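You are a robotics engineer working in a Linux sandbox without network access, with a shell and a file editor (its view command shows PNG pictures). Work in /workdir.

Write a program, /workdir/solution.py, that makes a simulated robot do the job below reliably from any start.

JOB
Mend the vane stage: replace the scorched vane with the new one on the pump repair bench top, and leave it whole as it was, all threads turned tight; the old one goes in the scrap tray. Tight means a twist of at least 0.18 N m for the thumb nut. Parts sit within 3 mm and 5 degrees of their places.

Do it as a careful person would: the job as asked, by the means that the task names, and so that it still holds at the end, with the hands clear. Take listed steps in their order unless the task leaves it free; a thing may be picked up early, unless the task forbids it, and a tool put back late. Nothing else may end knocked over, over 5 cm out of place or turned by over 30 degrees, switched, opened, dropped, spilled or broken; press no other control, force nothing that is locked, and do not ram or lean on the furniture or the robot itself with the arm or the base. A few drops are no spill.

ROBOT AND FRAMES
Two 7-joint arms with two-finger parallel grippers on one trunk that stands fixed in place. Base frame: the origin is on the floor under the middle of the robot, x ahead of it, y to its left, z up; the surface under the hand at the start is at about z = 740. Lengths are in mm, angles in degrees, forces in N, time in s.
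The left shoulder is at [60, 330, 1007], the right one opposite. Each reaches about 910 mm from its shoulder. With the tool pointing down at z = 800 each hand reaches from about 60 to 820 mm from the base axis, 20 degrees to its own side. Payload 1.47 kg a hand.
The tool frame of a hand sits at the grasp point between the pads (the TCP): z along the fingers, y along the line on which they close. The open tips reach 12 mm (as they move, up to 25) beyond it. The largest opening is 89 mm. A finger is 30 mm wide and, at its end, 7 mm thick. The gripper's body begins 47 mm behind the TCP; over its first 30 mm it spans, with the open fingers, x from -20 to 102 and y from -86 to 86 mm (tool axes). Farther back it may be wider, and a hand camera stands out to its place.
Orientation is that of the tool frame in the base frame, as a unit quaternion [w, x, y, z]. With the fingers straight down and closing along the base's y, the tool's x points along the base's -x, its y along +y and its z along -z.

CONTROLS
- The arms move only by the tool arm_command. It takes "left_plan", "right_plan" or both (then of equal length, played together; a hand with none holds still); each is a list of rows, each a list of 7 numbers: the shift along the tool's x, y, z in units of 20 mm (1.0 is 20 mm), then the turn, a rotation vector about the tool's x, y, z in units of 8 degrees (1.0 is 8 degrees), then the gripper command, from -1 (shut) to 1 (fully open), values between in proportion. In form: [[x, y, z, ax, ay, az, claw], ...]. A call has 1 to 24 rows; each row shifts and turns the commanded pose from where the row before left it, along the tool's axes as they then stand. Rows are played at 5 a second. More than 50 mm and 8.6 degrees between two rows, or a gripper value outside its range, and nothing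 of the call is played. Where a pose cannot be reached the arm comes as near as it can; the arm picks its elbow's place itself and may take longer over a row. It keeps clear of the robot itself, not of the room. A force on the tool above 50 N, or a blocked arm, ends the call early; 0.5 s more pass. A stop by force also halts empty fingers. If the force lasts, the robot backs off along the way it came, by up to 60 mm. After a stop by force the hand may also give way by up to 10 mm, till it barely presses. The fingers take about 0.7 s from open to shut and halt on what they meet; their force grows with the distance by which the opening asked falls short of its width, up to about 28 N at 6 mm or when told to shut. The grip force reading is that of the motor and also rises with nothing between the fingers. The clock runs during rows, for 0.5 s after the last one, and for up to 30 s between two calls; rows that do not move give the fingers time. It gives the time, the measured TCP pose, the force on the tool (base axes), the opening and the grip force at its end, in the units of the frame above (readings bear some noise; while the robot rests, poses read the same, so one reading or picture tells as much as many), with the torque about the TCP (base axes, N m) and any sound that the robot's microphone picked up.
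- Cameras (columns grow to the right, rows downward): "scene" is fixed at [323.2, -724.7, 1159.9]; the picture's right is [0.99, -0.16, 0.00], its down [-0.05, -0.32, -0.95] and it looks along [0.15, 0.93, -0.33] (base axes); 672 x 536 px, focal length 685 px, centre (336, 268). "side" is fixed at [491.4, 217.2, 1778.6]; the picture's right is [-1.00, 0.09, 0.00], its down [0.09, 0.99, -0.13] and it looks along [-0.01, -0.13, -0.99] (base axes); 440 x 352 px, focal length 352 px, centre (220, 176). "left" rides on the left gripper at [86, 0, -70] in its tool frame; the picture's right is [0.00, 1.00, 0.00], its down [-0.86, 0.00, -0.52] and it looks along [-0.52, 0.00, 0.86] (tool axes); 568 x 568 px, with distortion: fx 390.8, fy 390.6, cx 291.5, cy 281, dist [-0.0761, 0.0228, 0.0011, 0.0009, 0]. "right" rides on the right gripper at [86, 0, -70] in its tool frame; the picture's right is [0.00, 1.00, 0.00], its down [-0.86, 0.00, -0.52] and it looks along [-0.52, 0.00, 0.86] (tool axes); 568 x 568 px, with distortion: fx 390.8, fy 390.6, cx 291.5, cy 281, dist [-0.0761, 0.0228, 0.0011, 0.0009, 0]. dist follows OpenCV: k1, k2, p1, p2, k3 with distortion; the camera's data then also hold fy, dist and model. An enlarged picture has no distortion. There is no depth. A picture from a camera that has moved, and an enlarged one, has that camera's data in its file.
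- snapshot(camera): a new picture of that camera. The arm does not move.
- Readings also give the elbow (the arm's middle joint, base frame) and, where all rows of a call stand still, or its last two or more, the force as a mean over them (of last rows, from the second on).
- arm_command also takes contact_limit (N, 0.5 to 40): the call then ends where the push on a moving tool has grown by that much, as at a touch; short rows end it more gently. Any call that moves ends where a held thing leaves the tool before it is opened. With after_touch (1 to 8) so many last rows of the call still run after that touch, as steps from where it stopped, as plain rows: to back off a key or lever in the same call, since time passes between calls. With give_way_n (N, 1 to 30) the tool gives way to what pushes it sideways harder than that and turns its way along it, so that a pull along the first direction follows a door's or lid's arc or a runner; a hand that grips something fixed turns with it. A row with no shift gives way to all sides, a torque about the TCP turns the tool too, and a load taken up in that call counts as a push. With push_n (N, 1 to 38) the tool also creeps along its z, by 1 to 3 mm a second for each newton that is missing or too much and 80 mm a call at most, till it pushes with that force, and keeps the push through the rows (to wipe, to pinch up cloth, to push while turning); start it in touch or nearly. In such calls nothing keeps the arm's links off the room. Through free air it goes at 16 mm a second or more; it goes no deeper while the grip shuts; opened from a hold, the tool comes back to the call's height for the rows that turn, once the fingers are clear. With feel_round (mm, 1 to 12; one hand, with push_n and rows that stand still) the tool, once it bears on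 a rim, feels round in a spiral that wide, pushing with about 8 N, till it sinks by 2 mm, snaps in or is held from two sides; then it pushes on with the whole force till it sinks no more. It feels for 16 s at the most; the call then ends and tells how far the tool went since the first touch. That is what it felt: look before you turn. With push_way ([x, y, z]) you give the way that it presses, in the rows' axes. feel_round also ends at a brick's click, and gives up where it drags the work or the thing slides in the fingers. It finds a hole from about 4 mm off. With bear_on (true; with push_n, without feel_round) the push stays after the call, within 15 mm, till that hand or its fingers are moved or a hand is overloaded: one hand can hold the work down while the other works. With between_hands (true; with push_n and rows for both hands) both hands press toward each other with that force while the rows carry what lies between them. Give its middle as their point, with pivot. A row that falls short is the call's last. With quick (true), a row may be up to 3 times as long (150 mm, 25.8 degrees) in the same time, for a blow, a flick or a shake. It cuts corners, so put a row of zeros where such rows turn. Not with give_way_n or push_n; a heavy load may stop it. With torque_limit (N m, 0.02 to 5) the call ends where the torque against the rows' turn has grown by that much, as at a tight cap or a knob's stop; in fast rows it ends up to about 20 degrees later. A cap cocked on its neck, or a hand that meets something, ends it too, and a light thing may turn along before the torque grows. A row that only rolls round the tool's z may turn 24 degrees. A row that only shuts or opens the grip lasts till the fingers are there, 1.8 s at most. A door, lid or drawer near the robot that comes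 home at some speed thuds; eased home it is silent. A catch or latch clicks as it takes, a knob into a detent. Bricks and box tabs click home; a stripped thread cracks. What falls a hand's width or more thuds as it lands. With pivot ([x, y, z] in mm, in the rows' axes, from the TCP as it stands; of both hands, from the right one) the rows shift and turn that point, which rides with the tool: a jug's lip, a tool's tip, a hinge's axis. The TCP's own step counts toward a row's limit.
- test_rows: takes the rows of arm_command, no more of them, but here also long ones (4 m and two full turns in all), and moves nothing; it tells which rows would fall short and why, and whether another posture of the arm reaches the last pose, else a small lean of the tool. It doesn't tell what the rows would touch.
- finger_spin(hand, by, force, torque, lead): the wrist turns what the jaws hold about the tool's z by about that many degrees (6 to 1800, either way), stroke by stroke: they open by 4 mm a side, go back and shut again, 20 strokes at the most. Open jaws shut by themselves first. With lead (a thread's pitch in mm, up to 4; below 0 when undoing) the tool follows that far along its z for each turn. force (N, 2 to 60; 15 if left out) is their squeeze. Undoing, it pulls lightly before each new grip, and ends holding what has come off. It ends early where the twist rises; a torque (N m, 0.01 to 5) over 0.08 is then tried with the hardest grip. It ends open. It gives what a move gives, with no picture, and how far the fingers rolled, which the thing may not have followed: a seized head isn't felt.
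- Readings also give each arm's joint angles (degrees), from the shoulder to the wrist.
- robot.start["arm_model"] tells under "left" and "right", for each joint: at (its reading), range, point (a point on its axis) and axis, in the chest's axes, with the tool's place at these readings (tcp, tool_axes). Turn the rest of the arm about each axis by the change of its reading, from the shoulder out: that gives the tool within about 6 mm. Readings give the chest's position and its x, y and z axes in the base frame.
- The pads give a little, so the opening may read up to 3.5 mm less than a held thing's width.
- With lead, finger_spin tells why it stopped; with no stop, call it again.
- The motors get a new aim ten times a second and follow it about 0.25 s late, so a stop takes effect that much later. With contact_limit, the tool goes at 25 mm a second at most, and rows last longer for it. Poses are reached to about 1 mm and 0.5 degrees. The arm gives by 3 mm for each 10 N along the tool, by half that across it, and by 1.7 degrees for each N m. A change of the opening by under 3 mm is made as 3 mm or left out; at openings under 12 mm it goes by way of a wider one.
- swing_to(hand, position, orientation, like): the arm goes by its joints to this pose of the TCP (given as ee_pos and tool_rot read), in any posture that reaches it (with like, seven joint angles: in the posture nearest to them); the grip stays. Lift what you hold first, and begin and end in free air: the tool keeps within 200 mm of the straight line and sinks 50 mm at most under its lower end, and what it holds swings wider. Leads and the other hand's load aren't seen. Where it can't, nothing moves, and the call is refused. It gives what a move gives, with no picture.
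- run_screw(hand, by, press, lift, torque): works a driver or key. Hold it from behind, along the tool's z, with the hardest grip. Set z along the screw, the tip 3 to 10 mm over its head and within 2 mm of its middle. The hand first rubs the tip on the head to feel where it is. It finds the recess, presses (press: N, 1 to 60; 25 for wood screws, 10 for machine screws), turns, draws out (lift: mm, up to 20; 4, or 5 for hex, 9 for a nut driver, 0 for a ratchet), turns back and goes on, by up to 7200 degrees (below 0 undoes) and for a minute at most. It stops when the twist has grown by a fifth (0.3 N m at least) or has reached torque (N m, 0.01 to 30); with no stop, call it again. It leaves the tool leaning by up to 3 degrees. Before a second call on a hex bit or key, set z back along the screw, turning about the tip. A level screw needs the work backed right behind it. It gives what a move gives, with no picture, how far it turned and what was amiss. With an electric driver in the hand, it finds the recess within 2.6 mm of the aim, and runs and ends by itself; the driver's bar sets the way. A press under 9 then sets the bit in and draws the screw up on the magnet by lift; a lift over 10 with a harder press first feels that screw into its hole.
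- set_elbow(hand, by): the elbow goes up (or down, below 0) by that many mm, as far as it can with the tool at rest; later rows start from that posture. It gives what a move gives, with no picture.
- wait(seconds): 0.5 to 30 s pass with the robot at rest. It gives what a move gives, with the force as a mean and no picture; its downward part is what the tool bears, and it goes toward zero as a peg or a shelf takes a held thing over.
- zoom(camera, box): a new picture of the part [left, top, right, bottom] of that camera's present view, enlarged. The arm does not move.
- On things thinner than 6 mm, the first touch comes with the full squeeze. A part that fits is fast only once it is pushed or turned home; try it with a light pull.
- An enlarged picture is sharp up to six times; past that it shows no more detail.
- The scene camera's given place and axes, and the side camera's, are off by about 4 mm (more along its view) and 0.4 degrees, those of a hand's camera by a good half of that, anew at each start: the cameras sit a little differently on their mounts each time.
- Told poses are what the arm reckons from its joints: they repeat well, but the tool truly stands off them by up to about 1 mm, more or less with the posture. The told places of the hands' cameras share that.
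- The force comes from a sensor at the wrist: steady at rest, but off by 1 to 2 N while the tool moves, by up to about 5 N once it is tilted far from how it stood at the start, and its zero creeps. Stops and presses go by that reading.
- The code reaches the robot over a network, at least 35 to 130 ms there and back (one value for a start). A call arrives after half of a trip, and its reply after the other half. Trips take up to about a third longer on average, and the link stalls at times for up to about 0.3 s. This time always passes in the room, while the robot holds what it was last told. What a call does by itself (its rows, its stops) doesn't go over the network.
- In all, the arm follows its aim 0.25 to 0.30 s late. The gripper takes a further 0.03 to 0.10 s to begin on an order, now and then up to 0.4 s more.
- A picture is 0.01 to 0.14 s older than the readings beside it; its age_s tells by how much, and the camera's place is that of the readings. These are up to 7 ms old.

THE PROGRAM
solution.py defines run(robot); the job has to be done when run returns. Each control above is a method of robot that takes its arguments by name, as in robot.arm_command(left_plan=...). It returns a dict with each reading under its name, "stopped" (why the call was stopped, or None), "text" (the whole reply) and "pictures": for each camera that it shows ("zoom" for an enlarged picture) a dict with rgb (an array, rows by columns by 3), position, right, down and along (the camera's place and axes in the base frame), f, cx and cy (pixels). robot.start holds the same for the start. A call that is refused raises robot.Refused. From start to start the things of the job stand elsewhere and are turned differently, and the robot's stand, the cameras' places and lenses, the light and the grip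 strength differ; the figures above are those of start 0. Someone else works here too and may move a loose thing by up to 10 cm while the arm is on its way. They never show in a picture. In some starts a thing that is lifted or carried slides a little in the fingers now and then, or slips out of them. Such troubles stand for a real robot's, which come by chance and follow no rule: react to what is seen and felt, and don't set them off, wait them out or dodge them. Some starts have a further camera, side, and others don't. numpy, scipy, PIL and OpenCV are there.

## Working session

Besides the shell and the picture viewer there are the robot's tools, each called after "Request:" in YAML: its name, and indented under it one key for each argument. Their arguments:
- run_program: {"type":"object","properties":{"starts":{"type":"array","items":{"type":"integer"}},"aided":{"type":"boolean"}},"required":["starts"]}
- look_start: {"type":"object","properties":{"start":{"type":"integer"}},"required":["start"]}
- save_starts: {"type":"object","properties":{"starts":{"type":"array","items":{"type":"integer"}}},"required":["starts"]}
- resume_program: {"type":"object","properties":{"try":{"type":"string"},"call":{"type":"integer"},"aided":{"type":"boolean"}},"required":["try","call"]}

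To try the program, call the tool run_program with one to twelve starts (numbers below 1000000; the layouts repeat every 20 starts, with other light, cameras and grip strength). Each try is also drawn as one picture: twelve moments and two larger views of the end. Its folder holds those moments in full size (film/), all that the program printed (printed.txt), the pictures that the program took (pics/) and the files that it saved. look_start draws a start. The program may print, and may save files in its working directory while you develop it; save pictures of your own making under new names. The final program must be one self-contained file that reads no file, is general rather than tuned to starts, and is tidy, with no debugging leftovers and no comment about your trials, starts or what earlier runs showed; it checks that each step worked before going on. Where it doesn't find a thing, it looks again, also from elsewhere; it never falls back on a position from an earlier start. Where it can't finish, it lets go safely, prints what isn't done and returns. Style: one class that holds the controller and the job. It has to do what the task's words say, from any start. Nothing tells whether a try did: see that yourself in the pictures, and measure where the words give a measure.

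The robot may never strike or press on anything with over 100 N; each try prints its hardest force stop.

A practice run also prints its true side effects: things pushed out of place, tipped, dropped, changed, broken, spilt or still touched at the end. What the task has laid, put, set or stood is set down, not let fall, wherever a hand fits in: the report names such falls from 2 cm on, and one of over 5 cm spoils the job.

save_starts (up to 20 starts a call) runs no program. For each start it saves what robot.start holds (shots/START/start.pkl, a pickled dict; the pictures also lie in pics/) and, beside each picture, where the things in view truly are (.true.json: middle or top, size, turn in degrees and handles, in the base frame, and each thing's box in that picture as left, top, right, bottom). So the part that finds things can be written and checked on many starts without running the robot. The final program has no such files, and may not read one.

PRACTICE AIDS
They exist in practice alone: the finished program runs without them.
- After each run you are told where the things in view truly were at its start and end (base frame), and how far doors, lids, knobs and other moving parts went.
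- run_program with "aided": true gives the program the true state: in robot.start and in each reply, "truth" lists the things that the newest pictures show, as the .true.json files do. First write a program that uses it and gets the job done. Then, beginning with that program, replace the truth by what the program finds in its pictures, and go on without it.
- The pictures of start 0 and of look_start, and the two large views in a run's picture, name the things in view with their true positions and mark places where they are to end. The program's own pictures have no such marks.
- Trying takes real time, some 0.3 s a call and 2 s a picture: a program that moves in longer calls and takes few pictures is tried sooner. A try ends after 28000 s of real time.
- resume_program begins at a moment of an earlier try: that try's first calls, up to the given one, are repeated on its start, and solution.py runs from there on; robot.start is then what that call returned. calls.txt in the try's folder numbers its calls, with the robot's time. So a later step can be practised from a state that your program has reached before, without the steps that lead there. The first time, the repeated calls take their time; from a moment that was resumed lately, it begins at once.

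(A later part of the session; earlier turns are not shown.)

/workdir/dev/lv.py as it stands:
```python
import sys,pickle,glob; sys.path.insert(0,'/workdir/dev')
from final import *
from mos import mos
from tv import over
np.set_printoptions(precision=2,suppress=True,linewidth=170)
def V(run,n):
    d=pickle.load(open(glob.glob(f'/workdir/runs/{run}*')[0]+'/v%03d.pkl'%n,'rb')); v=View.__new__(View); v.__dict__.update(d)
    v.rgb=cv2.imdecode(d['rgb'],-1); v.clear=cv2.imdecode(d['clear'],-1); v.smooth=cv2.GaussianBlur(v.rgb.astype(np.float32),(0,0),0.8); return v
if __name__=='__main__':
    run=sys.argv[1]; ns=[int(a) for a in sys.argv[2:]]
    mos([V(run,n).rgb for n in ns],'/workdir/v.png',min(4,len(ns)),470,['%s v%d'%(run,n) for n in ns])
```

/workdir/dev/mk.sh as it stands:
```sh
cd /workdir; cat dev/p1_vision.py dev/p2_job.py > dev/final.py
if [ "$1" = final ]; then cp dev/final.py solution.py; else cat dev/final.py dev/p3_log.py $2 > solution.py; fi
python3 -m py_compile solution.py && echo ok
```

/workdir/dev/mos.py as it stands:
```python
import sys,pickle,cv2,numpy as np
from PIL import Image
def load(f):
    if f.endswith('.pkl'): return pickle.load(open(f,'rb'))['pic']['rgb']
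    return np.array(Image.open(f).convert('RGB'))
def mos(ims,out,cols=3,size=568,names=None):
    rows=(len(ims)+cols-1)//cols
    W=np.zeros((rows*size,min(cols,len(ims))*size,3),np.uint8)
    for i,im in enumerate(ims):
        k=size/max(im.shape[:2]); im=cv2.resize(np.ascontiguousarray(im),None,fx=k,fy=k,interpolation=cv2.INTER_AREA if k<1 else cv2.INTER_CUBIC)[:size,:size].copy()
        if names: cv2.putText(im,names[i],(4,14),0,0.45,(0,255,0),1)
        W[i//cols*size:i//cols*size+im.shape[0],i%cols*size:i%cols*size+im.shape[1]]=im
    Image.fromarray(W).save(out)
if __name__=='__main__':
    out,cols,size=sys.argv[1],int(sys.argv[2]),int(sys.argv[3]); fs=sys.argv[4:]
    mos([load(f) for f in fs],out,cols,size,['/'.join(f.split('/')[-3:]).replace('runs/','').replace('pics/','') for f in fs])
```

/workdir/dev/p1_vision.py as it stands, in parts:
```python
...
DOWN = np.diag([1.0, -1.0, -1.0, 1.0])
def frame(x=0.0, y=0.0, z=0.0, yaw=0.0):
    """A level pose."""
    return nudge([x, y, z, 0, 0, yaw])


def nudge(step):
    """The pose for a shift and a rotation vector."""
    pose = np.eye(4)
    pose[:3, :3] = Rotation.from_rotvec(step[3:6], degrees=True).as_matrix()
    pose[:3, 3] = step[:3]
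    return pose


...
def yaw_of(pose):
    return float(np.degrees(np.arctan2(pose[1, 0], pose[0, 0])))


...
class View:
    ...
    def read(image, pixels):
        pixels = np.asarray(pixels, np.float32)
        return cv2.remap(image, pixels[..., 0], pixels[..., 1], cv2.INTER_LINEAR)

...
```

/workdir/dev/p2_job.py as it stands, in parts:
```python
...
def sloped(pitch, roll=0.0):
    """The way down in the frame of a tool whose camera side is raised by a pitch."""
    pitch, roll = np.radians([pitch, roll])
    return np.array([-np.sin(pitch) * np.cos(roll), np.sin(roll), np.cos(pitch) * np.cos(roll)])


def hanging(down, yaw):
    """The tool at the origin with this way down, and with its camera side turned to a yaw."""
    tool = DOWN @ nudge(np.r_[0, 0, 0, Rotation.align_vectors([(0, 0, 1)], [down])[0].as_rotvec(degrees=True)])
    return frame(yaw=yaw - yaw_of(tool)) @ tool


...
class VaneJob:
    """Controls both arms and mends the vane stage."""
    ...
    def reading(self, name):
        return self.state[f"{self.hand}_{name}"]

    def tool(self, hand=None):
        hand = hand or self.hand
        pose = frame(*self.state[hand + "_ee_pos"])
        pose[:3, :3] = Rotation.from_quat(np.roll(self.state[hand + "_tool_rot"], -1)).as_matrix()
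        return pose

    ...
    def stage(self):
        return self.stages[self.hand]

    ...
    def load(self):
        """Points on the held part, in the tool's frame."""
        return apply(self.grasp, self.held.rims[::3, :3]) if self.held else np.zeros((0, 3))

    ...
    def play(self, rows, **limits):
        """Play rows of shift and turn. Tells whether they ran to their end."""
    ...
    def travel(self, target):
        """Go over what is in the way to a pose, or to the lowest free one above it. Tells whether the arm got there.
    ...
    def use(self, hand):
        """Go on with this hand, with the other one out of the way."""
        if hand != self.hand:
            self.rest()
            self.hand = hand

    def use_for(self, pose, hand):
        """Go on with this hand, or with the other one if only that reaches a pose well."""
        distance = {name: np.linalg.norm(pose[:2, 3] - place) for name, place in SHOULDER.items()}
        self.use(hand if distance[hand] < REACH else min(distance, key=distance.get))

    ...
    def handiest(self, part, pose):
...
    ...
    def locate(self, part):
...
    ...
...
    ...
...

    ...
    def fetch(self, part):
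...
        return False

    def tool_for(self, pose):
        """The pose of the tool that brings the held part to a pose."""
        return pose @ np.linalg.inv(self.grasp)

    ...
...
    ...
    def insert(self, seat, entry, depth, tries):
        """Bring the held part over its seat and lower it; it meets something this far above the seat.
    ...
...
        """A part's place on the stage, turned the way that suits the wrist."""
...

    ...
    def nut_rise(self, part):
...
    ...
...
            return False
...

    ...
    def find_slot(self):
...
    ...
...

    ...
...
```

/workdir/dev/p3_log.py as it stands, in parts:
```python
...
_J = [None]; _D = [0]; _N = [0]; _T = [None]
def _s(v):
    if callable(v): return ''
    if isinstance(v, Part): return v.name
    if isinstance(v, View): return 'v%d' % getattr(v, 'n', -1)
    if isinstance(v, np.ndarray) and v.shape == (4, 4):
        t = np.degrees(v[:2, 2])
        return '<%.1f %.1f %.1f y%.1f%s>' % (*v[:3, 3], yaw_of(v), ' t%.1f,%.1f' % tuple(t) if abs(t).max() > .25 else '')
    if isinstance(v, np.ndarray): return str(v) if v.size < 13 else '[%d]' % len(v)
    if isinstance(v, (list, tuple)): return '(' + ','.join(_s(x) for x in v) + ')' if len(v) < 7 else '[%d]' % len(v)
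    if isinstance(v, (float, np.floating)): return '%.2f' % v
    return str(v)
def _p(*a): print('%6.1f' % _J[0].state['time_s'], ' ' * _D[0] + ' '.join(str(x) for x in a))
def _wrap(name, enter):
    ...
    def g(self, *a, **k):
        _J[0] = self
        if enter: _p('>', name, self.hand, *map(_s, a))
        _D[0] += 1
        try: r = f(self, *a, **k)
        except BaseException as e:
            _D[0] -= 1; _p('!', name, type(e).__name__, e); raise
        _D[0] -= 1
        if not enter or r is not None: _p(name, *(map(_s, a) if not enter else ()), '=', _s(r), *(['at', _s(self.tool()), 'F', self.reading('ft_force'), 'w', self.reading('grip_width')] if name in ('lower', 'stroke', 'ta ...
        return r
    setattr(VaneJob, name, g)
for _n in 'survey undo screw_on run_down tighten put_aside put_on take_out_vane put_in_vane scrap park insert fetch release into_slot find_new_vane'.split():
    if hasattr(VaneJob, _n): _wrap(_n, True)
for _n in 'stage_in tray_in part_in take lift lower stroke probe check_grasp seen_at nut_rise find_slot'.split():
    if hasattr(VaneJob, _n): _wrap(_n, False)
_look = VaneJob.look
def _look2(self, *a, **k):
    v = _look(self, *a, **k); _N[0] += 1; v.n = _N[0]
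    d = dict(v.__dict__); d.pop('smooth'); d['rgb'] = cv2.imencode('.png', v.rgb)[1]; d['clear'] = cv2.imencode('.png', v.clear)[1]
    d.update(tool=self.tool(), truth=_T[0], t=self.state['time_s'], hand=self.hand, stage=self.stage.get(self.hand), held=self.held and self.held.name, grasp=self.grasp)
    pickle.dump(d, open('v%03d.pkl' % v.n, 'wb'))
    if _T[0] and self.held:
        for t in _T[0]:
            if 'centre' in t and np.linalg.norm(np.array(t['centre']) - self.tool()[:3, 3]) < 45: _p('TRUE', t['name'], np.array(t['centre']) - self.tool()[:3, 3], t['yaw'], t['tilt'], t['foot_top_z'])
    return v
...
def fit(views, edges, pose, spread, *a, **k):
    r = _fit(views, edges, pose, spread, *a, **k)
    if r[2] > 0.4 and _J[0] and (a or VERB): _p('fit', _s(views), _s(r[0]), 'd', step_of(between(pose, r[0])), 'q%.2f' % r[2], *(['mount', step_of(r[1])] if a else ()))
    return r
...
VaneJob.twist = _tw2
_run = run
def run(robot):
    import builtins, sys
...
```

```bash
        stage, mount, score = fit(views, CLOSED_EDGES, stage, LEVEL, (2.5, 2.5, 3, 0.4, 0.4, 0.4),
                                  reaches=(5, 3, 2, 1.2, 0.7, 0.5))
        if score < 0.4:
            raise Unfinished("the vane stage could not be measured")
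        self.stages[self.hand], self.mount[self.hand] = stage, mount
        for part in (*self.nuts, self.cover, self.ring):
            part.pose = stage @ part.seat

    def tray_in(self, view, around):
        """The scrap tray in a picture, or None."""
        middle = frame(*around[:2, 3], self.bench + 22)
        image, seen = view.plan(middle, 300, 2)
        mask = cv2.morphologyEx((colours(image)["yellow"] & seen).astype(np.uint8), cv2.MORPH_OPEN, np.ones((3, 3)))
        outlines = cv2.findContours(mask, cv2.RETR_EXTERNAL, cv2.CHAIN_APPROX_SIMPLE)[0]
        if not outlines:
            return None
        (y, x), sides, angle = cv2.minAreaRect(max(outlines, key=cv2.contourArea))
        if not (55 < max(sides) < 85 and 40 < min(sides) < 68):
            return None
        return at_height(middle, self.bench) @ frame(2 * x - 300, 2 * y - 300, 0, 90 * (sides[0] > sides[1]) - angle)

    def find_tray(self, view):
        around = self.tray if self.tray is not None else frame(50, 250) @ frame(*self.stage[:3, 3])
        tray = self.tray_in(view, around)
        for view in self.outlooks(around) if tray is None else ():
            tray = self.tray_in(view, around)
            if tray is not None:
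                break
        if tray is None:
            raise Unfinished("the scrap tray was not found")
        self.tray = tray

    def find_new_vane(self):
        around = frame(60, -250, 4) @ frame(*self.stage[:3, 3])
        for view in self.outlooks(around):
            self.new.pose = self.part_in(view, self.new, around, 150)
            if self.new.pose is not None:
                self.holder = frame(z=-4) @ self.new.pose
                return
        raise Unfinished("the new vane was not found")

    def part_in(self, view, part, around, half):
        """An upright part at the height of a pose and near it, or None."""
        yaws = range(0, 180, 6) if part.period == 180 else [0]
        spread = (3, 3, 0.3, 0, 0, 5 if part.period == 180 else 0)
        best, best_score = None, 0.55
        for guess in search(view, part.edges, frame(*around[:3, 3]), half, yaws):
            pose, _, score = fit([view], part.edges, guess, spread)
            if view.share(part.colour, apply(pose, part.face)) > 0.2 and score > best_score:
                best, best_score = pose, score
        return best

    def handiest(self, part, pose):
        """Of the poses in which an upright part looks the same, the one in which the hand gets at it best."""
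        def merit(option):
            tool = option @ part.hold
            turn = wrap(yaw_of(tool) - yaw_of(self.aim[self.hand]))
            room = self.room(apply(tool, gripper(part.opening)), part).min()
            return min(room, 12) - self.strain(tool) - 0.03 * abs(turn)
        return max((pose @ frame(yaw=turn) for turn in range(0, 360, part.period)), key=merit)

    def hover(self, part, pose):
        """Bring the open hand over a pose of a part, where the camera sees it."""
        arrived = self.travel(frame(z=50) @ pose @ part.hold)
        if self.reading("grip_width") < 45:
            self.grip(max(part.opening, 50))
        return arrived

    def locate(self, part):
        """Hover over a part and measure where it is. Tells whether it stands upright where it was left."""
        if part.pose[2, 2] < 0.999:
            return False
        for _ in range(2):
            self.hover(part, self.handiest(part, part.pose))
            pose = self.part_in(self.look(apply(part.pose, (0, 0, 15)), part.size + 25), part, part.pose, 15)
            if pose is None:
                return False
            near, part.pose = gap(pose, part.pose) < 8, pose
            if near:
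                break
        return True

    def seen_at(self, part, pose, spread):
        """Hover over a pose. Gives the part's pose if it is seen near there, else None."""
        self.hover(part, pose)
        view = self.look(apply(pose, (0, 0, 15)), part.size * 1.2 + 14)
        found, _, score = fit([view], part.edges, pose, spread, reaches=(4, 3, 2, 1.2, 0.7))
        return found if score > 0.5 and view.share(part.colour, apply(found, part.face)) > 0.2 else None

    def look_round(self, point, height, radius=0):
        """Pictures of a point from four sides."""
        spot = frame(*point[:2], self.bench + height)
        side = -1 if self.wind(self.aim[self.hand]) < 0 else 1
        self.travel(frame(z=30) @ self.aim[self.hand])
        self.grip(89)
        views = []
        for turn in (130, 45, -45, -130):
            tool = spot @ frame(yaw=self.bearing(spot) + side * turn) @ frame(25) @ DOWN
            out = tool[:2, 3] - SHOULDER[self.hand]
            tool[:2, 3] -= out * max(1 - REACH / np.linalg.norm(out), 0)
            self.travel(tool)
            views.append(self.look(point, radius) if radius else self.look())
        return views

    def seek(self, part):
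        """Find a part that has gone astray, however it lies."""
        raise Unfinished(f"the {part.name} was not found")

    # Handling parts

    def reach_for(self, part, tool):
        """Bring the open fingers down around an upright part. Tells whether they got there."""
        if not self.travel(frame(z=50) @ tool):
            return False
        self.play(self.rows_grip(part.opening) + self.rows_to(frame(z=30) @ tool))
        self.settle(frame(z=22) @ tool)
        if self.feel_to(tool) < 2:
            self.settle(tool)
            return True
        self.rise(35)
        return False

    def close_on(self, part, pose, grip):
        """Shut the fingers on two faces of a part. Tells whether they hold it."""
        opening = self.reading("grip_width")
        self.grip(0)
        if not -4.5 < self.reading("grip_width") - grip.width < 3:
            self.grip(opening)
            self.feel_to(self.aim[self.hand] @ frame(z=-40))
            return False
        faces = between(self.tool(), pose @ grip.pose)
        side = np.sign(faces[1, 1])
        square = Rotation.align_vectors([(0, side, 0)], [faces[:3, 1]])[0].as_matrix()
        if part in (self.old, self.new):
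            faces[:3, :3] = square @ faces[:3, :3]
        faces[1, 3] = 0
        self.held, self.grasp, self.width = part, faces @ np.linalg.inv(grip.pose), grip.width
        return True

    def take(self, part, pose, hold):
        """Take an upright part and lift it clear of what it stands on. Tells whether that worked."""
        return self.reach_for(part, pose @ hold) and self.close_on(part, pose, part.grips[0]) and self.lift()

    def lift(self, force=14):
        """Draw the held part up off the stage, or back off the bench; let it go if it is held back."""
        part, tool = self.held, self.aim[self.hand]
        points = apply(tool, self.load())
        foot = points[:, 2].min()
        if foot > self.bench + 40:
            target = frame(z=max(self.floor(points, 3, part).max() + 4 - foot, 8)) @ tool
        else:
            target = tool @ frame(z=-14 - 50 * np.hypot(*tool[:2, 2]))
        if self.feel_to(target, force) < 3:
            return True
        self.feel_to(tool)
        self.release(tool @ self.grasp)
        return False

    def fetch(self, part):
        """Take a part from where it stands. If it does not stand there, see that it stands somewhere."""
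        if self.locate(part):
            return self.take(part, self.handiest(part, part.pose), part.hold)
        self.recover(part)
        return False

    def tool_for(self, pose):
        """The pose of the tool that brings the held part to a pose."""
        return pose @ np.linalg.inv(self.grasp)

    def check_grasp(self):
        """Look at the held part, which may have slid between the pads."""
        part, pose = self.held, self.tool() @ self.grasp
        view = self.look(apply(pose, (0, 0, 12)), part.size * 1.3 + 14)
        spread = (2, 0.5, 2, 0.3, 3, 0.5 if part.period == 180 else 0)
        pose, _, score = fit([view], part.rims if part is self.new else part.edges, pose, spread,
                             reaches=(5, 3, 2, 1.2, 0.7))
        if score > 0.7:
            self.grasp = between(self.tool(), pose)

    def release(self, pose):
        """Let the held part go at a pose, and draw the hand up."""
        part, self.held = self.held, None
        part.pose = pose
        self.play(self.rows_grip(min(self.width + 12, 89)) + self.rows_to(frame(z=50) @ self.aim[self.hand]))

    @staticmethod
    def righting(part, grasp):
        """The way down in the tool's frame that holds a part most nearly upright, and the lean that is left."""
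        options = []
        for foot in (-grasp[:3, 2], grasp[:3, 2])[:1 + part.either_way_up]:
            down = sloped(np.clip(np.degrees(np.arctan2(-foot[0], foot[2])), *TILTS),
                          np.clip(np.degrees(np.arcsin(np.clip(foot[1], -1, 1))), -20, 20))
            options.append((down, float(np.degrees(np.arccos(min(down @ foot, 1))))))
        return min(options, key=lambda option: option[1])

    def set_down_poses(self):
        """Poses of the tool that set the held part down on a free place of the bench, the best first."""
        part, now = self.held, self.aim[self.hand]
        down, lean = self.righting(part, self.grasp)
        down = down if lean < part.totter else -now[2, :3]
        load, hand = self.load(), gripper(max(part.opening, min(self.width + 12, 89)))
        middle = apply(self.grasp, part.middle)
        spots = box_corners(range(-180, -29, 15), range(-210, 211, 15), (0,)) + self.stage[:3, 3]
        options = []
        for turn in range(-180, 180, 30):
            tool = hanging(down, yaw_of(now) + turn)
            tool[:3, 3] = -apply(tool, middle) * (1, 1, 0) + (0, 0, (load @ down).max())
            tools = np.array([frame(*spot) @ tool for spot in spots])
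            room = np.minimum(self.room(apply(tools, load[::2]), part).min(axis=1),
                              self.room(apply(tools, hand), part).min(axis=1) + 15)
            for tool, spot, free in zip(tools, spots, room):
                if free > 22 and np.linalg.norm(spot[:2] - SHOULDER[self.hand]) < REACH - 20:
                    cost = 0.1 * gap(tool, now) + 0.05 * abs(turn) + self.strain(tool) - 0.4 * min(free, 42)
                    options.append((cost, tool))
        return [tool for _, tool in sorted(options, key=lambda option: option[0])]

    def park(self):
        """Set the held part down on the bench, upright if the grasp allows."""
        part, tried = self.held, []
        for tool in self.set_down_poses():
            if len(tried) < 4 and all(gap(tool, other) > 60 for other in tried):
                tried.append(tool)
                if self.travel(frame(z=LOOSE + 7) @ tool) and 0.5 < self.feel_to(frame(z=-4) @ tool, force=4) < 22:
                    pose = self.tool() @ self.grasp
                    return self.release(frame(*apply(pose, part.middle)[:2], self.bench, yaw_of(pose)))
        raise Unfinished(f"no place was found for the {part.name}")

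    def parked(self, part):
        """Whether a part is seen to stand upright on the bench."""
        return abs(part.pose[2, 3] - self.bench) < 2 and self.locate(part)

    def holds(self, part, grip, tool):
        """Ways to take a part by two faces with the tool turned thus: poses, and their merits apart from room."""
        opening = min(grip.width + 12, 89)
        tip, down, hand = finger_length(grip.width), -tool[2, :3], gripper(opening)
        step = 1.5 if min(grip.half) < 4 and grip.width < 40 else 3
        shifts = box_corners(np.arange(-27, 28, step), (0,), np.arange(-tip - 15, 0, step))
        face = box_corners(np.linspace(-1, 1, 7), (0,), np.linspace(-1, 1, 13)) * (grip.half[0], 0, grip.half[1])
        on_pad = apply(between(tool, part.pose @ grip.pose), face) - shifts[:, None]
        area = ((abs(on_pad[..., 0]) < 14.5) & (on_pad[..., 2] < tip - 0.5)).mean(axis=1) * 4 * np.prod(grip.half)
        points = apply(between(tool, part.pose), part.rims[:, :3])
        merits = np.sqrt(area.clip(0, 70)) * 1.5 - 8 * (1 - down[2]) - 15 * abs(down[1]) - self.strain(tool)
        upright, lean = self.righting(part, between(tool, part.pose))
        if lean < part.totter and part is not self.old:
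            fall = (hand @ upright).max() + shifts @ upright - (points @ upright).max()
            merits += 25 - 5 * lean / part.totter - (fall + 2).clip(0, 20)
        lowest = tool[2, 3] - (hand @ down).max() - shifts @ down
        good = (area > 12) & (lowest > self.bench + 0.5)
        return np.array([tool @ frame(*shift) for shift in shifts[good]]), merits[good]

    def best_hold(self, part):
        """The best way to take a part that lies anyhow: the faces and the pose of the tool; None if there is none."""
        best, best_merit = None, -np.inf
        for grip in part.grips:
            faces = part.pose @ grip.pose
            for across in (faces[:3, 1], -faces[:3, 1]) if abs(faces[2, 1]) < 0.65 else ():
                ahead = np.cross(across, (0, 0, -1)) / np.hypot(*across[:2])
                plumb = frame(*faces[:3, 3])
                plumb[:3, :3] = np.column_stack([ahead, across, np.cross(ahead, across)])
                for pitch in range(TILTS[0], TILTS[1] + 1, 15):
                    tools, merits = self.holds(part, grip, plumb @ nudge([0, 0, 0, 0, pitch, 0]))
                    if len(tools):
                        room = self.room(apply(tools, gripper(min(grip.width + 12, 89))))
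                        merits -= ((3 - room).clip(0, 6) ** 2).sum(axis=1) / 12 + 30 * (room.min(axis=1) < 0)
                        merits -= sum(6 * (abs(step_of(between(tools[0], failed))[3:]).max() < 12)
                                      for failed in self.failed_holds)
                        if merits.max() > best_merit:
                            best, best_merit = (grip, tools[merits.argmax()]), merits.max()
        return best

    def pick_up(self, part):
        """Take a part however it lies, and lift it. Tells whether that worked."""
        hold = self.best_hold(part)
        if hold is None:
            raise Unfinished(f"the {part.name} lies where the fingers cannot get at it")
        grip, tool = hold
        self.failed_holds.append(tool)
        self.grip(min(grip.width + 12, 89))
        before = tool @ frame(z=-45)
        if not self.travel(before) or self.feel_to(before) > 3:
            return False
        self.settle(before)
        short = self.feel_to(tool @ frame(z=2), force=4)
        if short > 6:
            self.feel_to(before)
            return False
        if short > 0.5:
            self.move(frame(z=0.7) @ self.tool())
        if not (self.close_on(part, part.pose, grip) and self.lift()):
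            return False
        self.failed_holds.clear()
        return True

    def recover(self, part):
        """Find a part that has gone astray and, unless it stands upright with room around it, set it so."""
        hand = self.hand
        self.seek(part)
        tool = self.handiest(part, part.pose) @ part.hold
        free = (part.pose[2, 2] > 0.999 and abs(part.pose[2, 3] - self.bench) < 2
                and self.room(apply(tool, gripper(part.opening)), part).min() > 3
                and np.linalg.norm(tool[:2, 3] - SHOULDER[hand]) < REACH)
        with suppress(Lost):
            if not free and self.pick_up(part):
                self.park()
        self.use(hand)

    def probe(self, seat, depth, tries):
        """Lower the held part to this height over its seat, at one offset after the other till it gets there."""
        start = self.tool()[2, 3] - self.tool_for(seat)[2, 3]
        for x, y in tries:
            tool = self.tool_for(seat @ frame(x, y))
            self.settle(frame(z=start) @ tool)
            height = self.feel_to(frame(z=depth - 3) @ tool, force=6) - 3
            if height < 2.5:
                return True
            start = min(start, depth + height + 2)
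            self.rise(2)
        return False

    def insert(self, seat, entry, depth, tries):
        """Bring the held part over its seat and lower it; it meets something this far above the seat.

        If it does not go in, it is set aside again.
        """
        if self.travel(frame(z=entry + 14) @ self.tool_for(seat)):
            self.check_grasp()
            self.move(frame(z=entry + 5) @ self.tool_for(seat))
            if self.probe(seat, depth(), tries):
                return True
        if self.lift():
            self.park()
        return False

    def onto_studs(self, seat):
        tries = [(0, 0), (1.3, 0), (-1.3, 0), (0, 1.3), (0, -1.3), (2.6, 0), (-2.6, 0)]
        return self.insert(seat, self.bench + STUD_TOP - seat[2, 3], lambda: 0, tries)

    def seat_of(self, part, stage=None):
        """A part's place on the stage, turned the way that suits the wrist."""
        seat = (self.stage if stage is None else stage) @ part.seat
        turn = self.grasp[:3, :3].T if self.held is part else np.eye(3)
        return min((seat @ frame(yaw=yaw) for yaw in range(0, 360, part.period)),
                   key=lambda option: abs(self.wind(option @ np.block([[turn, np.zeros((3, 1))], [0, 0, 0, 1]]))))

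    # The thumb nuts

    def nut_pose(self, part, rise, wind):
        """The pose of a nut on its stud, turned so that the wrist that holds it is wound this far."""
        seat = self.stage @ part.seat
        return frame(*seat[:2, 3], seat[2, 3] + rise, self.bearing(seat) + wind)

    def nut_rise(self, part):
        """Look how far a nut on its stud stands above the cover. None if it is not there."""
        seat = self.nut_pose(part, 0, np.clip(self.wind(self.aim[self.hand]), -STROKE / 2, STROKE / 2))
        self.hover(part, seat)
        view = self.look(apply(seat, (0, 0, 15)), 28)
        fits = [fit([view], part.edges, frame(z=rise) @ seat, (0.3, 0.3, 2, 0, 0, 0)) for rise in (0, 3, 6)]
        pose, _, score = max(fits, key=lambda result: result[2])
        if score > 0.5 and view.share(part.colour, apply(pose, part.face)) > 0.2:
            part.pose = pose
            return pose[2, 3] - seat[2, 3]
        return None

    def regrip(self, part, rise, wind):
        """Let a nut on its stud go and roll the wrist. Gives the rows that take it again."""
        tool = self.nut_pose(part, rise, wind) @ part.hold
        rows = self.rows_grip(part.opening) + self.rows_round(wind - self.wind(self.aim[self.hand]))
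        self.play(rows + self.rows_to(tool))
        return (self.rows_true() if self.miss() > 0.65 else []) + self.rows_grip(0)

    def stroke(self, part, rise, angle, **limits):
        """Turn a nut on its stud with a new grip, following the thread. Tells whether it went all the way."""
        rows = self.regrip(part, rise, -angle / 2)
        turned = self.play(rows + self.rows_round(angle, PITCH * angle / 360), **limits)
        if abs(self.reading("grip_width") - part.grips[0].width) > 4:
            raise Lost
        return turned

    def unscrew(self, part, rise):
        """Turn a nut off its stud and lift it. Tells whether it came off."""
        if not self.reach_for(part, self.nut_pose(part, rise, -STROKE / 2) @ part.hold):
            return False
        for height in np.arange(min(rise, THREAD), THREAD + 0.4, PITCH * STROKE / 360):
            self.stroke(part, height, STROKE)
        return self.close_on(part, self.nut_pose(part, THREAD, STROKE / 2), part.grips[0]) and self.lift(force=6)

    def run_down(self, part, rise):
        """Turn a nut down its stud till the twist rises."""
        for height in np.arange(rise, -2.5, -PITCH * STROKE / 360):
            if not self.stroke(part, max(height, 0.3), -STROKE, torque_limit=0.1) and height < 1.5:
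                return True
        return False

    def twist(self):
        return float(self.reading("wrist_torque")[2])

    def tighten(self, part):
        """Turn a seated nut on in small steps till the twist is high enough."""
        best = 0.0
        for _ in range(3):
            rows = self.regrip(part, 0, 40)
            zero = self.twist()
            self.play(rows)
            twists = []
            while len(twists) < 20 and best < TIGHT:
                self.play(self.rows_round(-4))
                twists.append(self.twist() - zero)
                best = max(best, float(np.median(([0, 0] + twists)[-3:])))
            if best > 0.8 * TIGHT:
                return True
        return False

    # The vanes

    def find_slot(self):
        """Look at the open stage. Gives its pose with x from the vane that stands out to the other one."""
        for height, turn in ((150, 0), (150, 180), (190, 90)):
            self.travel(frame(z=height) @ self.seat_of(self.ring) @ frame(z=-46, yaw=turn) @ DOWN)
            self.grip(64)
            view = self.look(apply(self.stage, (0, 0, 80)), 68)
            pose, _, score = max((fit([view], OPEN_EDGES, self.stage @ frame(yaw=flip), (1, 1, 0, 0, 0, 1))
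                                  for flip in (0, 180)), key=lambda result: result[2])
            if score > 0.5:
                return pose
        raise Unfinished("the rotor was not found")

    def out_of_slot(self, part, slot, pose):
        """Take a vane from its slot, with the fingers between the rotor and the stud."""
        tool = min((slot @ frame(-32.3, 0, 83, yaw) @ DOWN for yaw in (0, 180)), key=lambda t: abs(self.wind(t)))
        return self.take(part, pose, between(pose, tool))

    def into_slot(self, slot):
        """Lower the held vane into its slot till the finger tips rest on the rotor, and let it slide home."""
        def depth():
            return max(self.grasp[2, 3] * -1 + 29 + finger_length(6), 0)

        seat = self.seat_of(self.new, slot)
        if self.insert(seat, 29, depth, [(0, across) for across in (0, 0.9, -0.9, 1.8, -1.8)]):
            self.release(seat)

    def scrap(self):
        """Lay the held vane in the tray."""
        for _ in range(4):
            tray = self.tray
            tool = frame(*tray[:2, 3], self.bench, self.bearing(tray) - 110) @ DOWN
            tool = frame(z=np.vstack([self.load(), gripper(self.width)])[:, 2].max() + 3) @ tool
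            self.travel(frame(z=LOOSE + 7) @ tool)
            self.travel(frame(z=130) @ tool)
            self.find_tray(self.look())
            if gap(tray, self.tray) < 20:
                self.travel(frame(z=LOOSE + 7) @ tool)
                self.feel_to(frame(z=-6) @ tool, force=3)
                return self.release(self.tool() @ self.grasp)
        raise Unfinished("the scrap tray does not stay in its place")

    def scrapped(self):
        return gap(self.old.pose, self.tray) < 40

    # The steps of the job

    def undo(self, part):
        """Turn a nut off its stud and lay it aside."""
        self.use_for(self.stage @ part.seat, "right")
        for _ in range(TRIES):
            with suppress(Lost):
                rise = self.nut_rise(part)
                if rise is None:
                    self.recover(part)
                elif self.unscrew(part, rise):
                    self.park()
            if self.parked(part):
                return
        raise Unfinished("a thumb nut does not come off")

    def take_off(self, part):
        """Lift a part off the studs and lay it aside."""
        self.use_for(self.stage, "right")
        part.pose = self.seat_of(part)
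        for _ in range(TRIES):
            with suppress(Lost):
                if self.fetch(part):
                    self.park()
            if self.parked(part):
                return
        raise Unfinished(f"the {part.name} does not come off")

    def take_out_vane(self):
        part = self.old
        self.use("left")
        slot = self.find_slot()
        seat = self.seat_of(part, slot)
        for _ in range(TRIES):
            with suppress(Lost):
                pose = self.seen_at(part, seat, (2, 0.3, 0.3, 0, 0, 1))
                if pose is not None:
                    part.pose = pose
                    taken = self.out_of_slot(part, slot, pose)
                elif part.pose is None:
                    raise Unfinished("no scorched vane was seen in the rotor")
                else:
                    self.seek(part)
                    taken = not self.scrapped() and self.pick_up(part)
                if taken:
                    self.scrap()
            if self.scrapped():
                return
        raise Unfinished("the scorched vane is not in the scrap tray")

    def put_in_vane(self):
        part = self.new
        self.use("right")
        slot, pose = self.find_slot(), None
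        for _ in range(TRIES):
            with suppress(Lost):
                if self.fetch(part) if pose is None else self.out_of_slot(part, slot, pose):
                    self.into_slot(slot)
            seat = self.seat_of(part, slot)
            pose = self.seen_at(part, seat, (2, 1, 0.3, 0, 0, 4))
            if pose is not None:
                part.pose = pose
                off = step_of(between(seat, pose))
                if np.linalg.norm(off[:3]) < 1.6 and abs(off[5]) < 3:
                    return
        raise Unfinished("the new vane is not in its slot")

    def put_on(self, part):
        """Bring a part from the bench down over the studs."""
        self.use_for(self.stage, "right")
        for _ in range(TRIES):
            with suppress(Lost):
                if self.fetch(part) and self.onto_studs(self.seat_of(part)):
                    self.release(self.seat_of(part))
            seat = self.seat_of(part)
            pose = self.seen_at(part, seat, (1, 1, 1, 1, 1, 1))
            if pose is not None:
                part.pose = pose
                off = step_of(between(seat, pose))
                if np.linalg.norm(off[:3]) < 2.5 and np.linalg.norm(off[3:5]) < 3:
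                    return
        raise Unfinished(f"the {part.name} is not in its place")

    def screw_on(self, part):
        """Put a nut on its stud, run it down and tighten it."""
        self.use_for(self.stage @ part.seat, "right")
        rise = None
        for _ in range(TRIES):
            tight = False
            with suppress(Lost):
                if rise is not None:
                    ready = self.reach_for(part, self.nut_pose(part, rise, STROKE / 2) @ part.hold)
                else:
                    rise = THREAD
                    ready = self.fetch(part) and self.onto_studs(self.seat_for_nut(part))
                    self.held = None
                tight = ready and self.run_down(part, rise) and self.tighten(part)
            self.grip(part.opening)
            rise = self.nut_rise(part)
            if tight and rise is not None and rise < 1:
                return
        raise Unfinished("a thumb nut is not tight")

    def seat_for_nut(self, part):
        """Where the held nut meets its thread, turned as the hand holds it."""
        turn = yaw_of(self.tool() @ self.grasp) - yaw_of(self.tool())
        return self.nut_pose(part, THREAD, np.clip(self.wind(self.tool()), -STROKE / 2, STROKE / 2) + turn)

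    def get_ready(self):
        self.find_stage()
        self.use("left")
        self.survey()
        self.find_tray(self.first_views["left"])
        self.stages["right"] = self.stage
        self.use("right")
        self.survey()
        self.find_new_vane()

    def mend(self):
        self.get_ready()
        for part in self.nuts:
            self.undo(part)
        self.take_off(self.cover)
        self.take_off(self.ring)
        self.take_out_vane()
        self.put_in_vane()
        self.put_on(self.ring)
        self.put_on(self.cover)
        for part in self.nuts:
            self.screw_on(part)
        self.rest()


def run(robot):
    job = VaneJob(robot)
    try:
        job.mend()
    except Unfinished as reason:
        print("Not done:", reason)
E
python3 - <<'E'
import sys; sys.path.insert(0,'/workdir/dev')
import subprocess; print(subprocess.run('sh /workdir/dev/mk.sh',shell=True,capture_output=True,text=True))
from lv import *
for r,n in (('018_start0',21),('018_start4',21),('018_start5',21),('018_start5',22),('018_start4',22)):
    v=V(r,n)
    t=[x for x in v.truth or [] if 'scorch' in x['name']]
    if not t: print(r,n,'none'); continue
    t=t[0]; P=frame(*t['centre'][:2],t['foot_top_z'][0],t['yaw'])
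    P,_,q=fit([v],VANE_EDGES,P,(2,2,.3,0,0,2))
    px=v.project(apply(P,box_corners((-6,-3,0,3,6),(-1,1),(29,))))
    c=v.read(v.rgb,px[None]); print(r,n,q,c[0].mean(0),cv2.cvtColor(c,cv2.COLOR_RGB2HSV_FULL)[0].mean(0),'bench',np.median(v.rgb[:100,:60].reshape(-1,3),0))
E
```

```text
CompletedProcess(args='sh /workdir/dev/mk.sh', returncode=0, stdout='ok\n', stderr='')
018_start0 21 0.8333333333333334 [62.6 54.7 49.9] [16.  51.8 62.6] bench [45. 41. 39.]
018_start4 21 0.72 [24.7 21.7 18.5] [23.2 67.9 24.7] bench [87. 80. 74.]
018_start5 21 0.2976190476190476 [31.1 26.8 23.2] [19.7 68.  31.1] bench [92. 83. 78.]
018_start5 22 0.0 [0. 0. 0.] [0. 0. 0.] bench [81. 75. 72.]
018_start4 22 0.0 [0. 0. 0.] [0. 0. 0.] bench [86. 83. 80.]
```

```bash
cd /workdir; python3 - <<'E'
s=open('dev/p3_log.py').read()
s=s.replace("'survey undo screw_on run_down tighten put_aside put_on take_out_vane put_in_vane scrap park insert fetch release into_slot find_new_vane'","'undo screw_on tighten take_off put_on take_out_vane put_in_vane scrap park insert release recover seek pick_up'")
s=s.replace("'stage_in tray_in part_in take lift lower stroke probe check_grasp seen_at nut_rise find_slot'","'tray_in part_in close_on lift feel_to seen_at nut_rise find_slot best_hold run_down'")
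s=s.replace("('lower', 'stroke', 'take', 'lift')","('feel_to', 'close_on')")
s=s.replace("stage=self.stage.get(self.hand)","stage=self.stage, tray=self.tray, holder=self.holder, poses=[p.pose for p in (*self.nuts,self.cover,self.ring,self.old,self.new)]")
s=s.replace("    if isinstance(v, Part): return v.name\n","    if isinstance(v, Part): return v.name\n    if isinstance(v, Grip): return 'grip%d' % v.width\n")
s=s.replace("_look = VaneJob.look\n","""_travel = VaneJob.travel
def _travel2(self, t):
    r = _travel(self, t)
    if not r: _p('TRAVEL SHORT', _s(t), 'at', _s(self.tool()), 'J', self.reading('joint angles'))
    return r
VaneJob.travel = _travel2
_cg = VaneJob.check_grasp
def _cg2(self):
    global VERB
    VERB = 1; _cg(self); VERB = 0
VaneJob.check_grasp = _cg2
_look = VaneJob.look
""")
s=s.replace("if r[2] > 0.4 and _J[0] and (a or VERB)","if _J[0] and ((a and r[2] > 0.4) or VERB)")
s=s.replace("""_run = run
def run(robot):""","""_run = run
def run(robot):""")
open('dev/p3_log.py','w').write(s)
E
cat > dev/e3.py <<'E'

import random
def _drop(job, part, target, lo, hi, rng):
    """carry towards target and open the fingers once the part is d mm from where it started"""
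    d = rng.uniform(lo, hi); start = job.aim[job.hand]; play = job.play
    def cut(rows, **k):
        p = start.copy(); n = len(rows) - 1
        for i, r in enumerate(rows):
            p = p @ nudge(np.r_[r[:3] * 20, r[3:6] * 8])
            if np.linalg.norm(p[:3, 3] - start[:3, 3]) > d: n = max(i - 1, 0); break
        rows = [r.copy() for r in rows[:n + 2]]
        for r in rows[n:]: r[6] = 1
        job.held = None; job.claw[job.hand] = 1.0
        play(rows); job.aim[job.hand] = hanging(sloped(0), yaw_of(job.tool())); job.aim[job.hand][:3, 3] = job.tool()[:3, 3]
        raise Lost
    job.play = cut; grasp = job.grasp
    try: job.travel(target)
    except Lost: pass
    del job.play
    part.pose = job.tool() @ grasp
    _p('DROPPED', part.name, 'd%.0f' % d, 'at rel', part.pose[:3, 3] - job.stage[:3, 3])
def _truth(job, part, at):
    name = {'new vane': 'vane'}.get(part.name, part.name)
    T = [t for t in _T[0] or [] if t['name'] == name]
    return min(T, key=lambda t: np.linalg.norm(np.array(t['centre'][:2]) - at[:2])) if T else None
def _shoot(job, part):
    at = part.pose[:3, 3].copy(); part.pose = None; n0 = _N[0] + 1; found = []
    look = job.look
    def lk(*a):
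        v = look(*a); t = _truth(job, part, at)
        if t: found.append(t)
        return v
    job.look = lk
    job.look_round(at, 230)
    if found:
        t = min(found, key=lambda t: np.linalg.norm(np.array(t['centre'][:2]) - at[:2])); c = np.array(t['centre'])
        job.look_round(c + (3, -3, 0), c[2] - job.bench + 135, part.size + 32)
        _p('CASE', part.name, 'views', n0, 'rel', c - job.stage[:3, 3], 'tilt', t['tilt'], 'yaw', t['yaw'], np.array(t['foot_top_z']) - job.bench)
        pickle.dump(dict(name=part.name, at=at, n0=n0, truth=t), open('case%03d.pkl' % n0, 'wb'))
        part.pose = frame(c[0], c[1], t['foot_top_z'][0], t['yaw'])
    else: _p('CASE', part.name, 'not seen')
    del job.look
def _run(robot):
    job = VaneJob(robot); _J[0] = job
    rng = random.Random(int(sum(robot.start['right_ee_pos']) * 10))
    job.get_ready()
    for p in job.nuts:
        job.use_for(p.pose, 'right')
        try:
            if job.unscrew(p, job.nut_rise(p)): _drop(job, p, job.set_down_poses()[0], 10, 90, rng)
        except Lost: _p('NATURAL')
        _shoot(job, p)
    for p in (job.cover, job.ring):
        job.use_for(job.stage, 'right'); p.pose = job.seat_of(p)
        try:
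            if not job.locate(p): _p('blocked'); return
            if job.take(p, job.handiest(p, p.pose), p.hold): _drop(job, p, job.set_down_poses()[0], 50, 120, rng)
        except Lost: _p('NATURAL')
        _shoot(job, p)
    job.use('left'); slot = job.find_slot(); p = job.old; p.pose = job.seat_of(p, slot)
    try:
        if job.out_of_slot(p, slot, p.pose): _drop(job, p, frame(*job.tray[:2, 3], job.bench + 80, -100) @ DOWN, 30, 220, rng)
    except Lost: _p('NATURAL')
    _shoot(job, p)
    job.use('right'); p = job.new
    try:
        if job.fetch(p): _drop(job, p, frame(z=45) @ job.tool_for(job.seat_of(p, slot)), 100, 260, rng)
    except Lost: _p('NATURAL')
    _shoot(job, p)
E
sh dev/mk.sh dev dev/e3.py
```

```text
ok
```

Request:
run_program:
  starts: [6,7,8,9]
  aided: true

```text
start 6: the program ran to its end; ended at 513 s after 344 calls; force stops 0; side effects: vp worn was dropped, not set down; picture: runs/019_start6/film.png
truly, at the start (base frame, mm): vane middle [556.0, -300.0, 758.0], turned -90.0 degrees; stator ring middle [496.0, -50.0, 801.0], turned -90.0 degrees; end cover middle [496.0, -50.0, 828.0], turned -90.0 degrees; thumb nut middle [496.0, 0.0, 830.0], turned -90.0 degrees; thumb nut middle [496.0, -100.0, 830.0], turned -90.0 degrees; scrap top [620.0, 261.0, 744.0], turned -68.0 degrees; scrap tray middle [620.0, 261.0, 752.0], turned -68.0 degrees
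truly, at the end (base frame, mm): vane middle [535.0, -220.0, 754.0], turned -90.0 degrees; vane middle [496.0, -29.0, 800.0], turned -90.0 degrees; stator ring middle [495.0, 14.0, 806.0], turned -149.0 degrees; end cover middle [359.0, -51.0, 752.0], turned -73.0 degrees; thumb nut middle [507.0, 61.0, 747.0], turned 147.0 degrees; thumb nut middle [448.0, -380.0, 752.0], turned -121.0 degrees; scorched vane middle [588.0, -16.0, 743.0], turned 131.0 degrees; scrap top [620.0, 261.0, 744.0], turned -68.0 degrees; vane stage leaflet middle [776.0, -70.0, 873.0], turned -106.0 degrees; scrap tray middle [620.0, 261.0, 752.0], turned -68.0 degrees

end t 512.5 real 211

start 7: the program ran to its end; ended at 365 s after 223 calls; force stops 0; side effects: none; picture: runs/019_start7/film.png
truly, at the start (base frame, mm): vane middle [656.0, -200.0, 758.0], turned -90.0 degrees; stator ring middle [596.0, 50.0, 801.0], turned -90.0 degrees; end cover middle [596.0, 50.0, 828.0], turned -90.0 degrees; thumb nut middle [596.0, 100.0, 830.0], turned -90.0 degrees; thumb nut middle [596.0, 0.0, 830.0], turned -90.0 degrees; scrap top [556.0, 280.0, 744.0], turned -63.0 degrees; scrap tray middle [556.0, 280.0, 752.0], turned -63.0 degrees
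truly, at the end (base frame, mm): vane middle [656.0, -200.0, 758.0], turned -90.0 degrees; vane middle [596.0, 71.0, 800.0], turned -90.0 degrees; stator ring middle [596.0, 50.0, 801.0], turned -90.0 degrees; end cover middle [578.0, 44.0, 828.0], turned -91.0 degrees; thumb nut middle [457.0, 122.0, 747.0], turned 97.0 degrees; thumb nut middle [579.0, -66.0, 747.0], turned 118.0 degrees; scrap top [556.0, 280.0, 744.0], turned -63.0 degrees; scrap tray middle [556.0, 280.0, 752.0], turned -63.0 degrees; vane stage leaflet middle [884.0, 96.0, 873.0], turned -80.0 degrees

end t 364.4 real 146

start 8: the program ran to its end; ended at 406 s after 271 calls; force stops 0; side effects: none; picture: runs/019_start8/film.png
truly, at the start (base frame, mm): vane middle [556.0, -300.0, 758.0], turned -90.0 degrees; stator ring middle [496.0, -50.0, 801.0], turned -90.0 degrees; end cover middle [496.0, -50.0, 828.0], turned -90.0 degrees; thumb nut middle [496.0, 0.0, 830.0], turned -90.0 degrees; thumb nut middle [496.0, -100.0, 830.0], turned -90.0 degrees; scrap top [522.0, 239.0, 744.0], turned -97.0 degrees; scrap tray middle [522.0, 239.0, 752.0], turned -97.0 degrees; vane stage leaflet middle [743.0, -74.0, 873.0], turned -93.0 degrees
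truly, at the end (base frame, mm): vane middle [556.0, -300.0, 758.0], turned -90.0 degrees; vane middle [496.0, -29.0, 800.0], turned -90.0 degrees; stator ring middle [497.0, -50.0, 801.0], turned -90.0 degrees; end cover middle [471.0, -51.0, 828.0], turned -90.0 degrees; thumb nut middle [474.0, 88.0, 747.0], turned -87.0 degrees; thumb nut middle [489.0, -146.0, 751.0], turned 139.0 degrees; scorched vane middle [496.0, -71.0, 800.0], turned -90.0 degrees; scrap top [522.0, 239.0, 744.0], turned -97.0 degrees; vane stage leaflet middle [743.0, -74.0, 873.0], turned -93.0 degrees; scrap tray middle [522.0, 239.0, 752.0], turned -97.0 degrees
 405.3 ! find_slot Unfinished the rotor was not found
end t 405.3 real 167

start 9: the program ran to its end; ended at 511 s after 344 calls; force stops 0; side effects: none; picture: runs/019_start9/film.png
truly, at the start (base frame, mm): vane middle [606.0, -350.0, 758.0], turned -90.0 degrees; stator ring middle [546.0, -100.0, 801.0], turned -90.0 degrees; end cover middle [546.0, -100.0, 828.0], turned -90.0 degrees; thumb nut middle [546.0, -50.0, 830.0], turned -90.0 degrees; thumb nut middle [546.0, -150.0, 830.0], turned -90.0 degrees; scrap top [568.0, 200.0, 744.0], turned -100.0 degrees; scrap tray middle [568.0, 200.0, 752.0], turned -100.0 degrees; vane stage leaflet middle [756.0, -170.0, 873.0], turned -91.0 degrees
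truly, at the end (base frame, mm): vane middle [579.0, -239.0, 754.0], turned -89.0 degrees; vane middle [546.0, -79.0, 800.0], turned -90.0 degrees; stator ring middle [390.0, -37.0, 755.0], turned -37.0 degrees; end cover middle [381.0, -139.0, 752.0], turned -81.0 degrees; thumb nut middle [483.0, 86.0, 747.0], turned 154.0 degrees; thumb nut middle [526.0, -311.0, 747.0], turned 109.0 degrees; scorched vane middle [561.0, -141.0, 789.0], turned 13.0 degrees; scrap top [568.0, 200.0, 744.0], turned -100.0 degrees; vane stage leaflet middle [756.0, -170.0, 873.0], turned -91.0 degrees; scrap tray middle [568.0, 200.0, 752.0], turned -100.0 degrees

end t 510.6 real 208
```

```bash
cd /workdir; grep -h "CASE\|DROPPED\|NATURAL\|blocked\|SHORT\|stopped" runs/019_*/log.txt | cut -c1-140; python3 - <<'E'
import sys; sys.path.insert(0,'dev')
from lv import *
ims=[];names=[]
for f in sorted(glob.glob('runs/019_*/case*.pkl')):
    c=pickle.load(open(f,'rb')); r=f.split('/')[1]
    for k in (4,6):
        ims.append(V(r,c['n0']+k).rgb); names.append('%s %d'%(r[4:],c['n0']+k))
mos(ims,'v.png',8,240,names)
E
```

```text
 147.4 DROPPED thumb nut d14 at rel [ -7.5  -68.92 104.4 ]
 179.8 CASE thumb nut views 16 rel [-0.09 48.57 90.1 ] tilt 0 yaw -90.0 [83.1 97.1]
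 263.3 DROPPED thumb nut d71 at rel [-20.96 120.15  68.9 ]
 296.6 CASE thumb nut views 25 rel [ 10.91 109.57   7.1 ] tilt 180 yaw 147.0 [ 0.1 14.1]
 312.8 DROPPED end cover d84 at rel [-85.12   0.32  83.1 ]
 346.8 CASE end cover views 34 rel [-137.09   -2.43   12.1 ] tilt 180 yaw -73.0 [ 0.1 24.1]
 364.3 DROPPED stator ring d80 at rel [-42.46  93.33 103.62]
 398.6 CASE stator ring views 43 rel [-1.09 62.57 66.1 ] tilt 40 yaw -149.0 [ 10.1 121.1]
 421.4 DROPPED scorched vane d93 at rel [ 37.55  84.45 104.85]
 456.0 CASE scorched vane views 52 rel [92.32 34.03  3.8 ] tilt 90 yaw 131.0 [0.8 6.8]
 478.4 DROPPED new vane d116 at rel [  26.75 -123.29   36.37]
 512.5 CASE new vane views 61 rel [  38.91 -171.43   14.1 ] tilt 0 yaw -90.0 [ 0.1 29.1]
 147.5 DROPPED thumb nut d86 at rel [ -23.92 -129.81   37.4 ]
 180.5 CASE thumb nut views 15 rel [ -16.63 -115.06    7.  ] tilt 0 yaw 118.0 [ 0. 14.]
 268.0 DROPPED thumb nut d24 at rel [-40.64  53.52 101.8 ]
 300.1 CASE thumb nut views 24 rel [-0.2  49.89 96.1 ] tilt 0 yaw 136.0 [ 89.1 103.1]
 326.7 DROPPED end cover d68 at rel [-64.5    0.04  82.77]
 360.6 CASE end cover views 33 rel [-17.63  -5.06  88.  ] tilt 0 yaw -91.0 [ 76. 100.]
 364.4 blocked
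 145.0 DROPPED thumb nut d65 at rel [ -20.86 -120.54   63.1 ]
 177.3 CASE thumb nut views 16 rel [ -6.96 -95.19  11.2 ] tilt 22 yaw 139.0 [-1.8 24.2]
 258.3 DROPPED thumb nut d79 at rel [-20.85 120.11  62.7 ]
 290.8 CASE thumb nut views 25 rel [-21.96 138.81   7.2 ] tilt 180 yaw -87.0 [ 0.2 14.2]
 306.9 DROPPED end cover d54 at rel [-75.36  -0.01  83.08]
 339.8 CASE end cover views 34 rel [-24.96   0.81  88.2 ] tilt 0 yaw -90.0 [ 76.2 100.2]
 384.0 CASE stator ring views 43 rel [ 1.04  0.81 61.2 ] tilt 0 yaw -90.0 [46.2 76.2]
 143.1 DROPPED thumb nut d64 at rel [ -27.47 -110.56   86.2 ]
 176.0 CASE thumb nut views 15 rel [ -18.98 -211.52    6.8 ] tilt 0 yaw 109.0 [-0.2 13.8]
 262.3 DROPPED thumb nut d80 at rel [-20.79 118.81  61.7 ]
 295.5 CASE thumb nut views 24 rel [-61.98 185.48   6.8 ] tilt 0 yaw 154.0 [-0.2 13.8]
 312.9 DROPPED end cover d92 at rel [-100.15   -0.23   82.28]
 346.7 CASE end cover views 33 rel [-144.98  -23.52   11.8 ] tilt 180 yaw -76.0 [-0.2 23.8]
 363.3 DROPPED stator ring d79 at rel [-57.26  57.73 101.13]
 397.2 CASE stator ring views 42 rel [-154.98   62.48   14.8 ] tilt 180 yaw -37.0 [-0.2 29.8]
 401.2 TRAVEL SHORT <370.0 -340.0 1060.2 y110.0> at <366.1 -339.6 1059.1 y109.9 t0.7,0.0> J [25.3, -37.3, -19.6, 132.6, -11.8, 82.5, -99.0]
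 454.9 CASE scorched vane views 51 rel [ 15.21 -41.99  49.5 ] tilt 90 yaw 13.0 [46.5 52.5]
 476.5 DROPPED new vane d146 at rel [  23.49 -108.71   68.85]
 510.6 CASE new vane views 60 rel [  34.02 -139.52   13.8 ] tilt 0 yaw -89.0 [-0.2 28.8]
```

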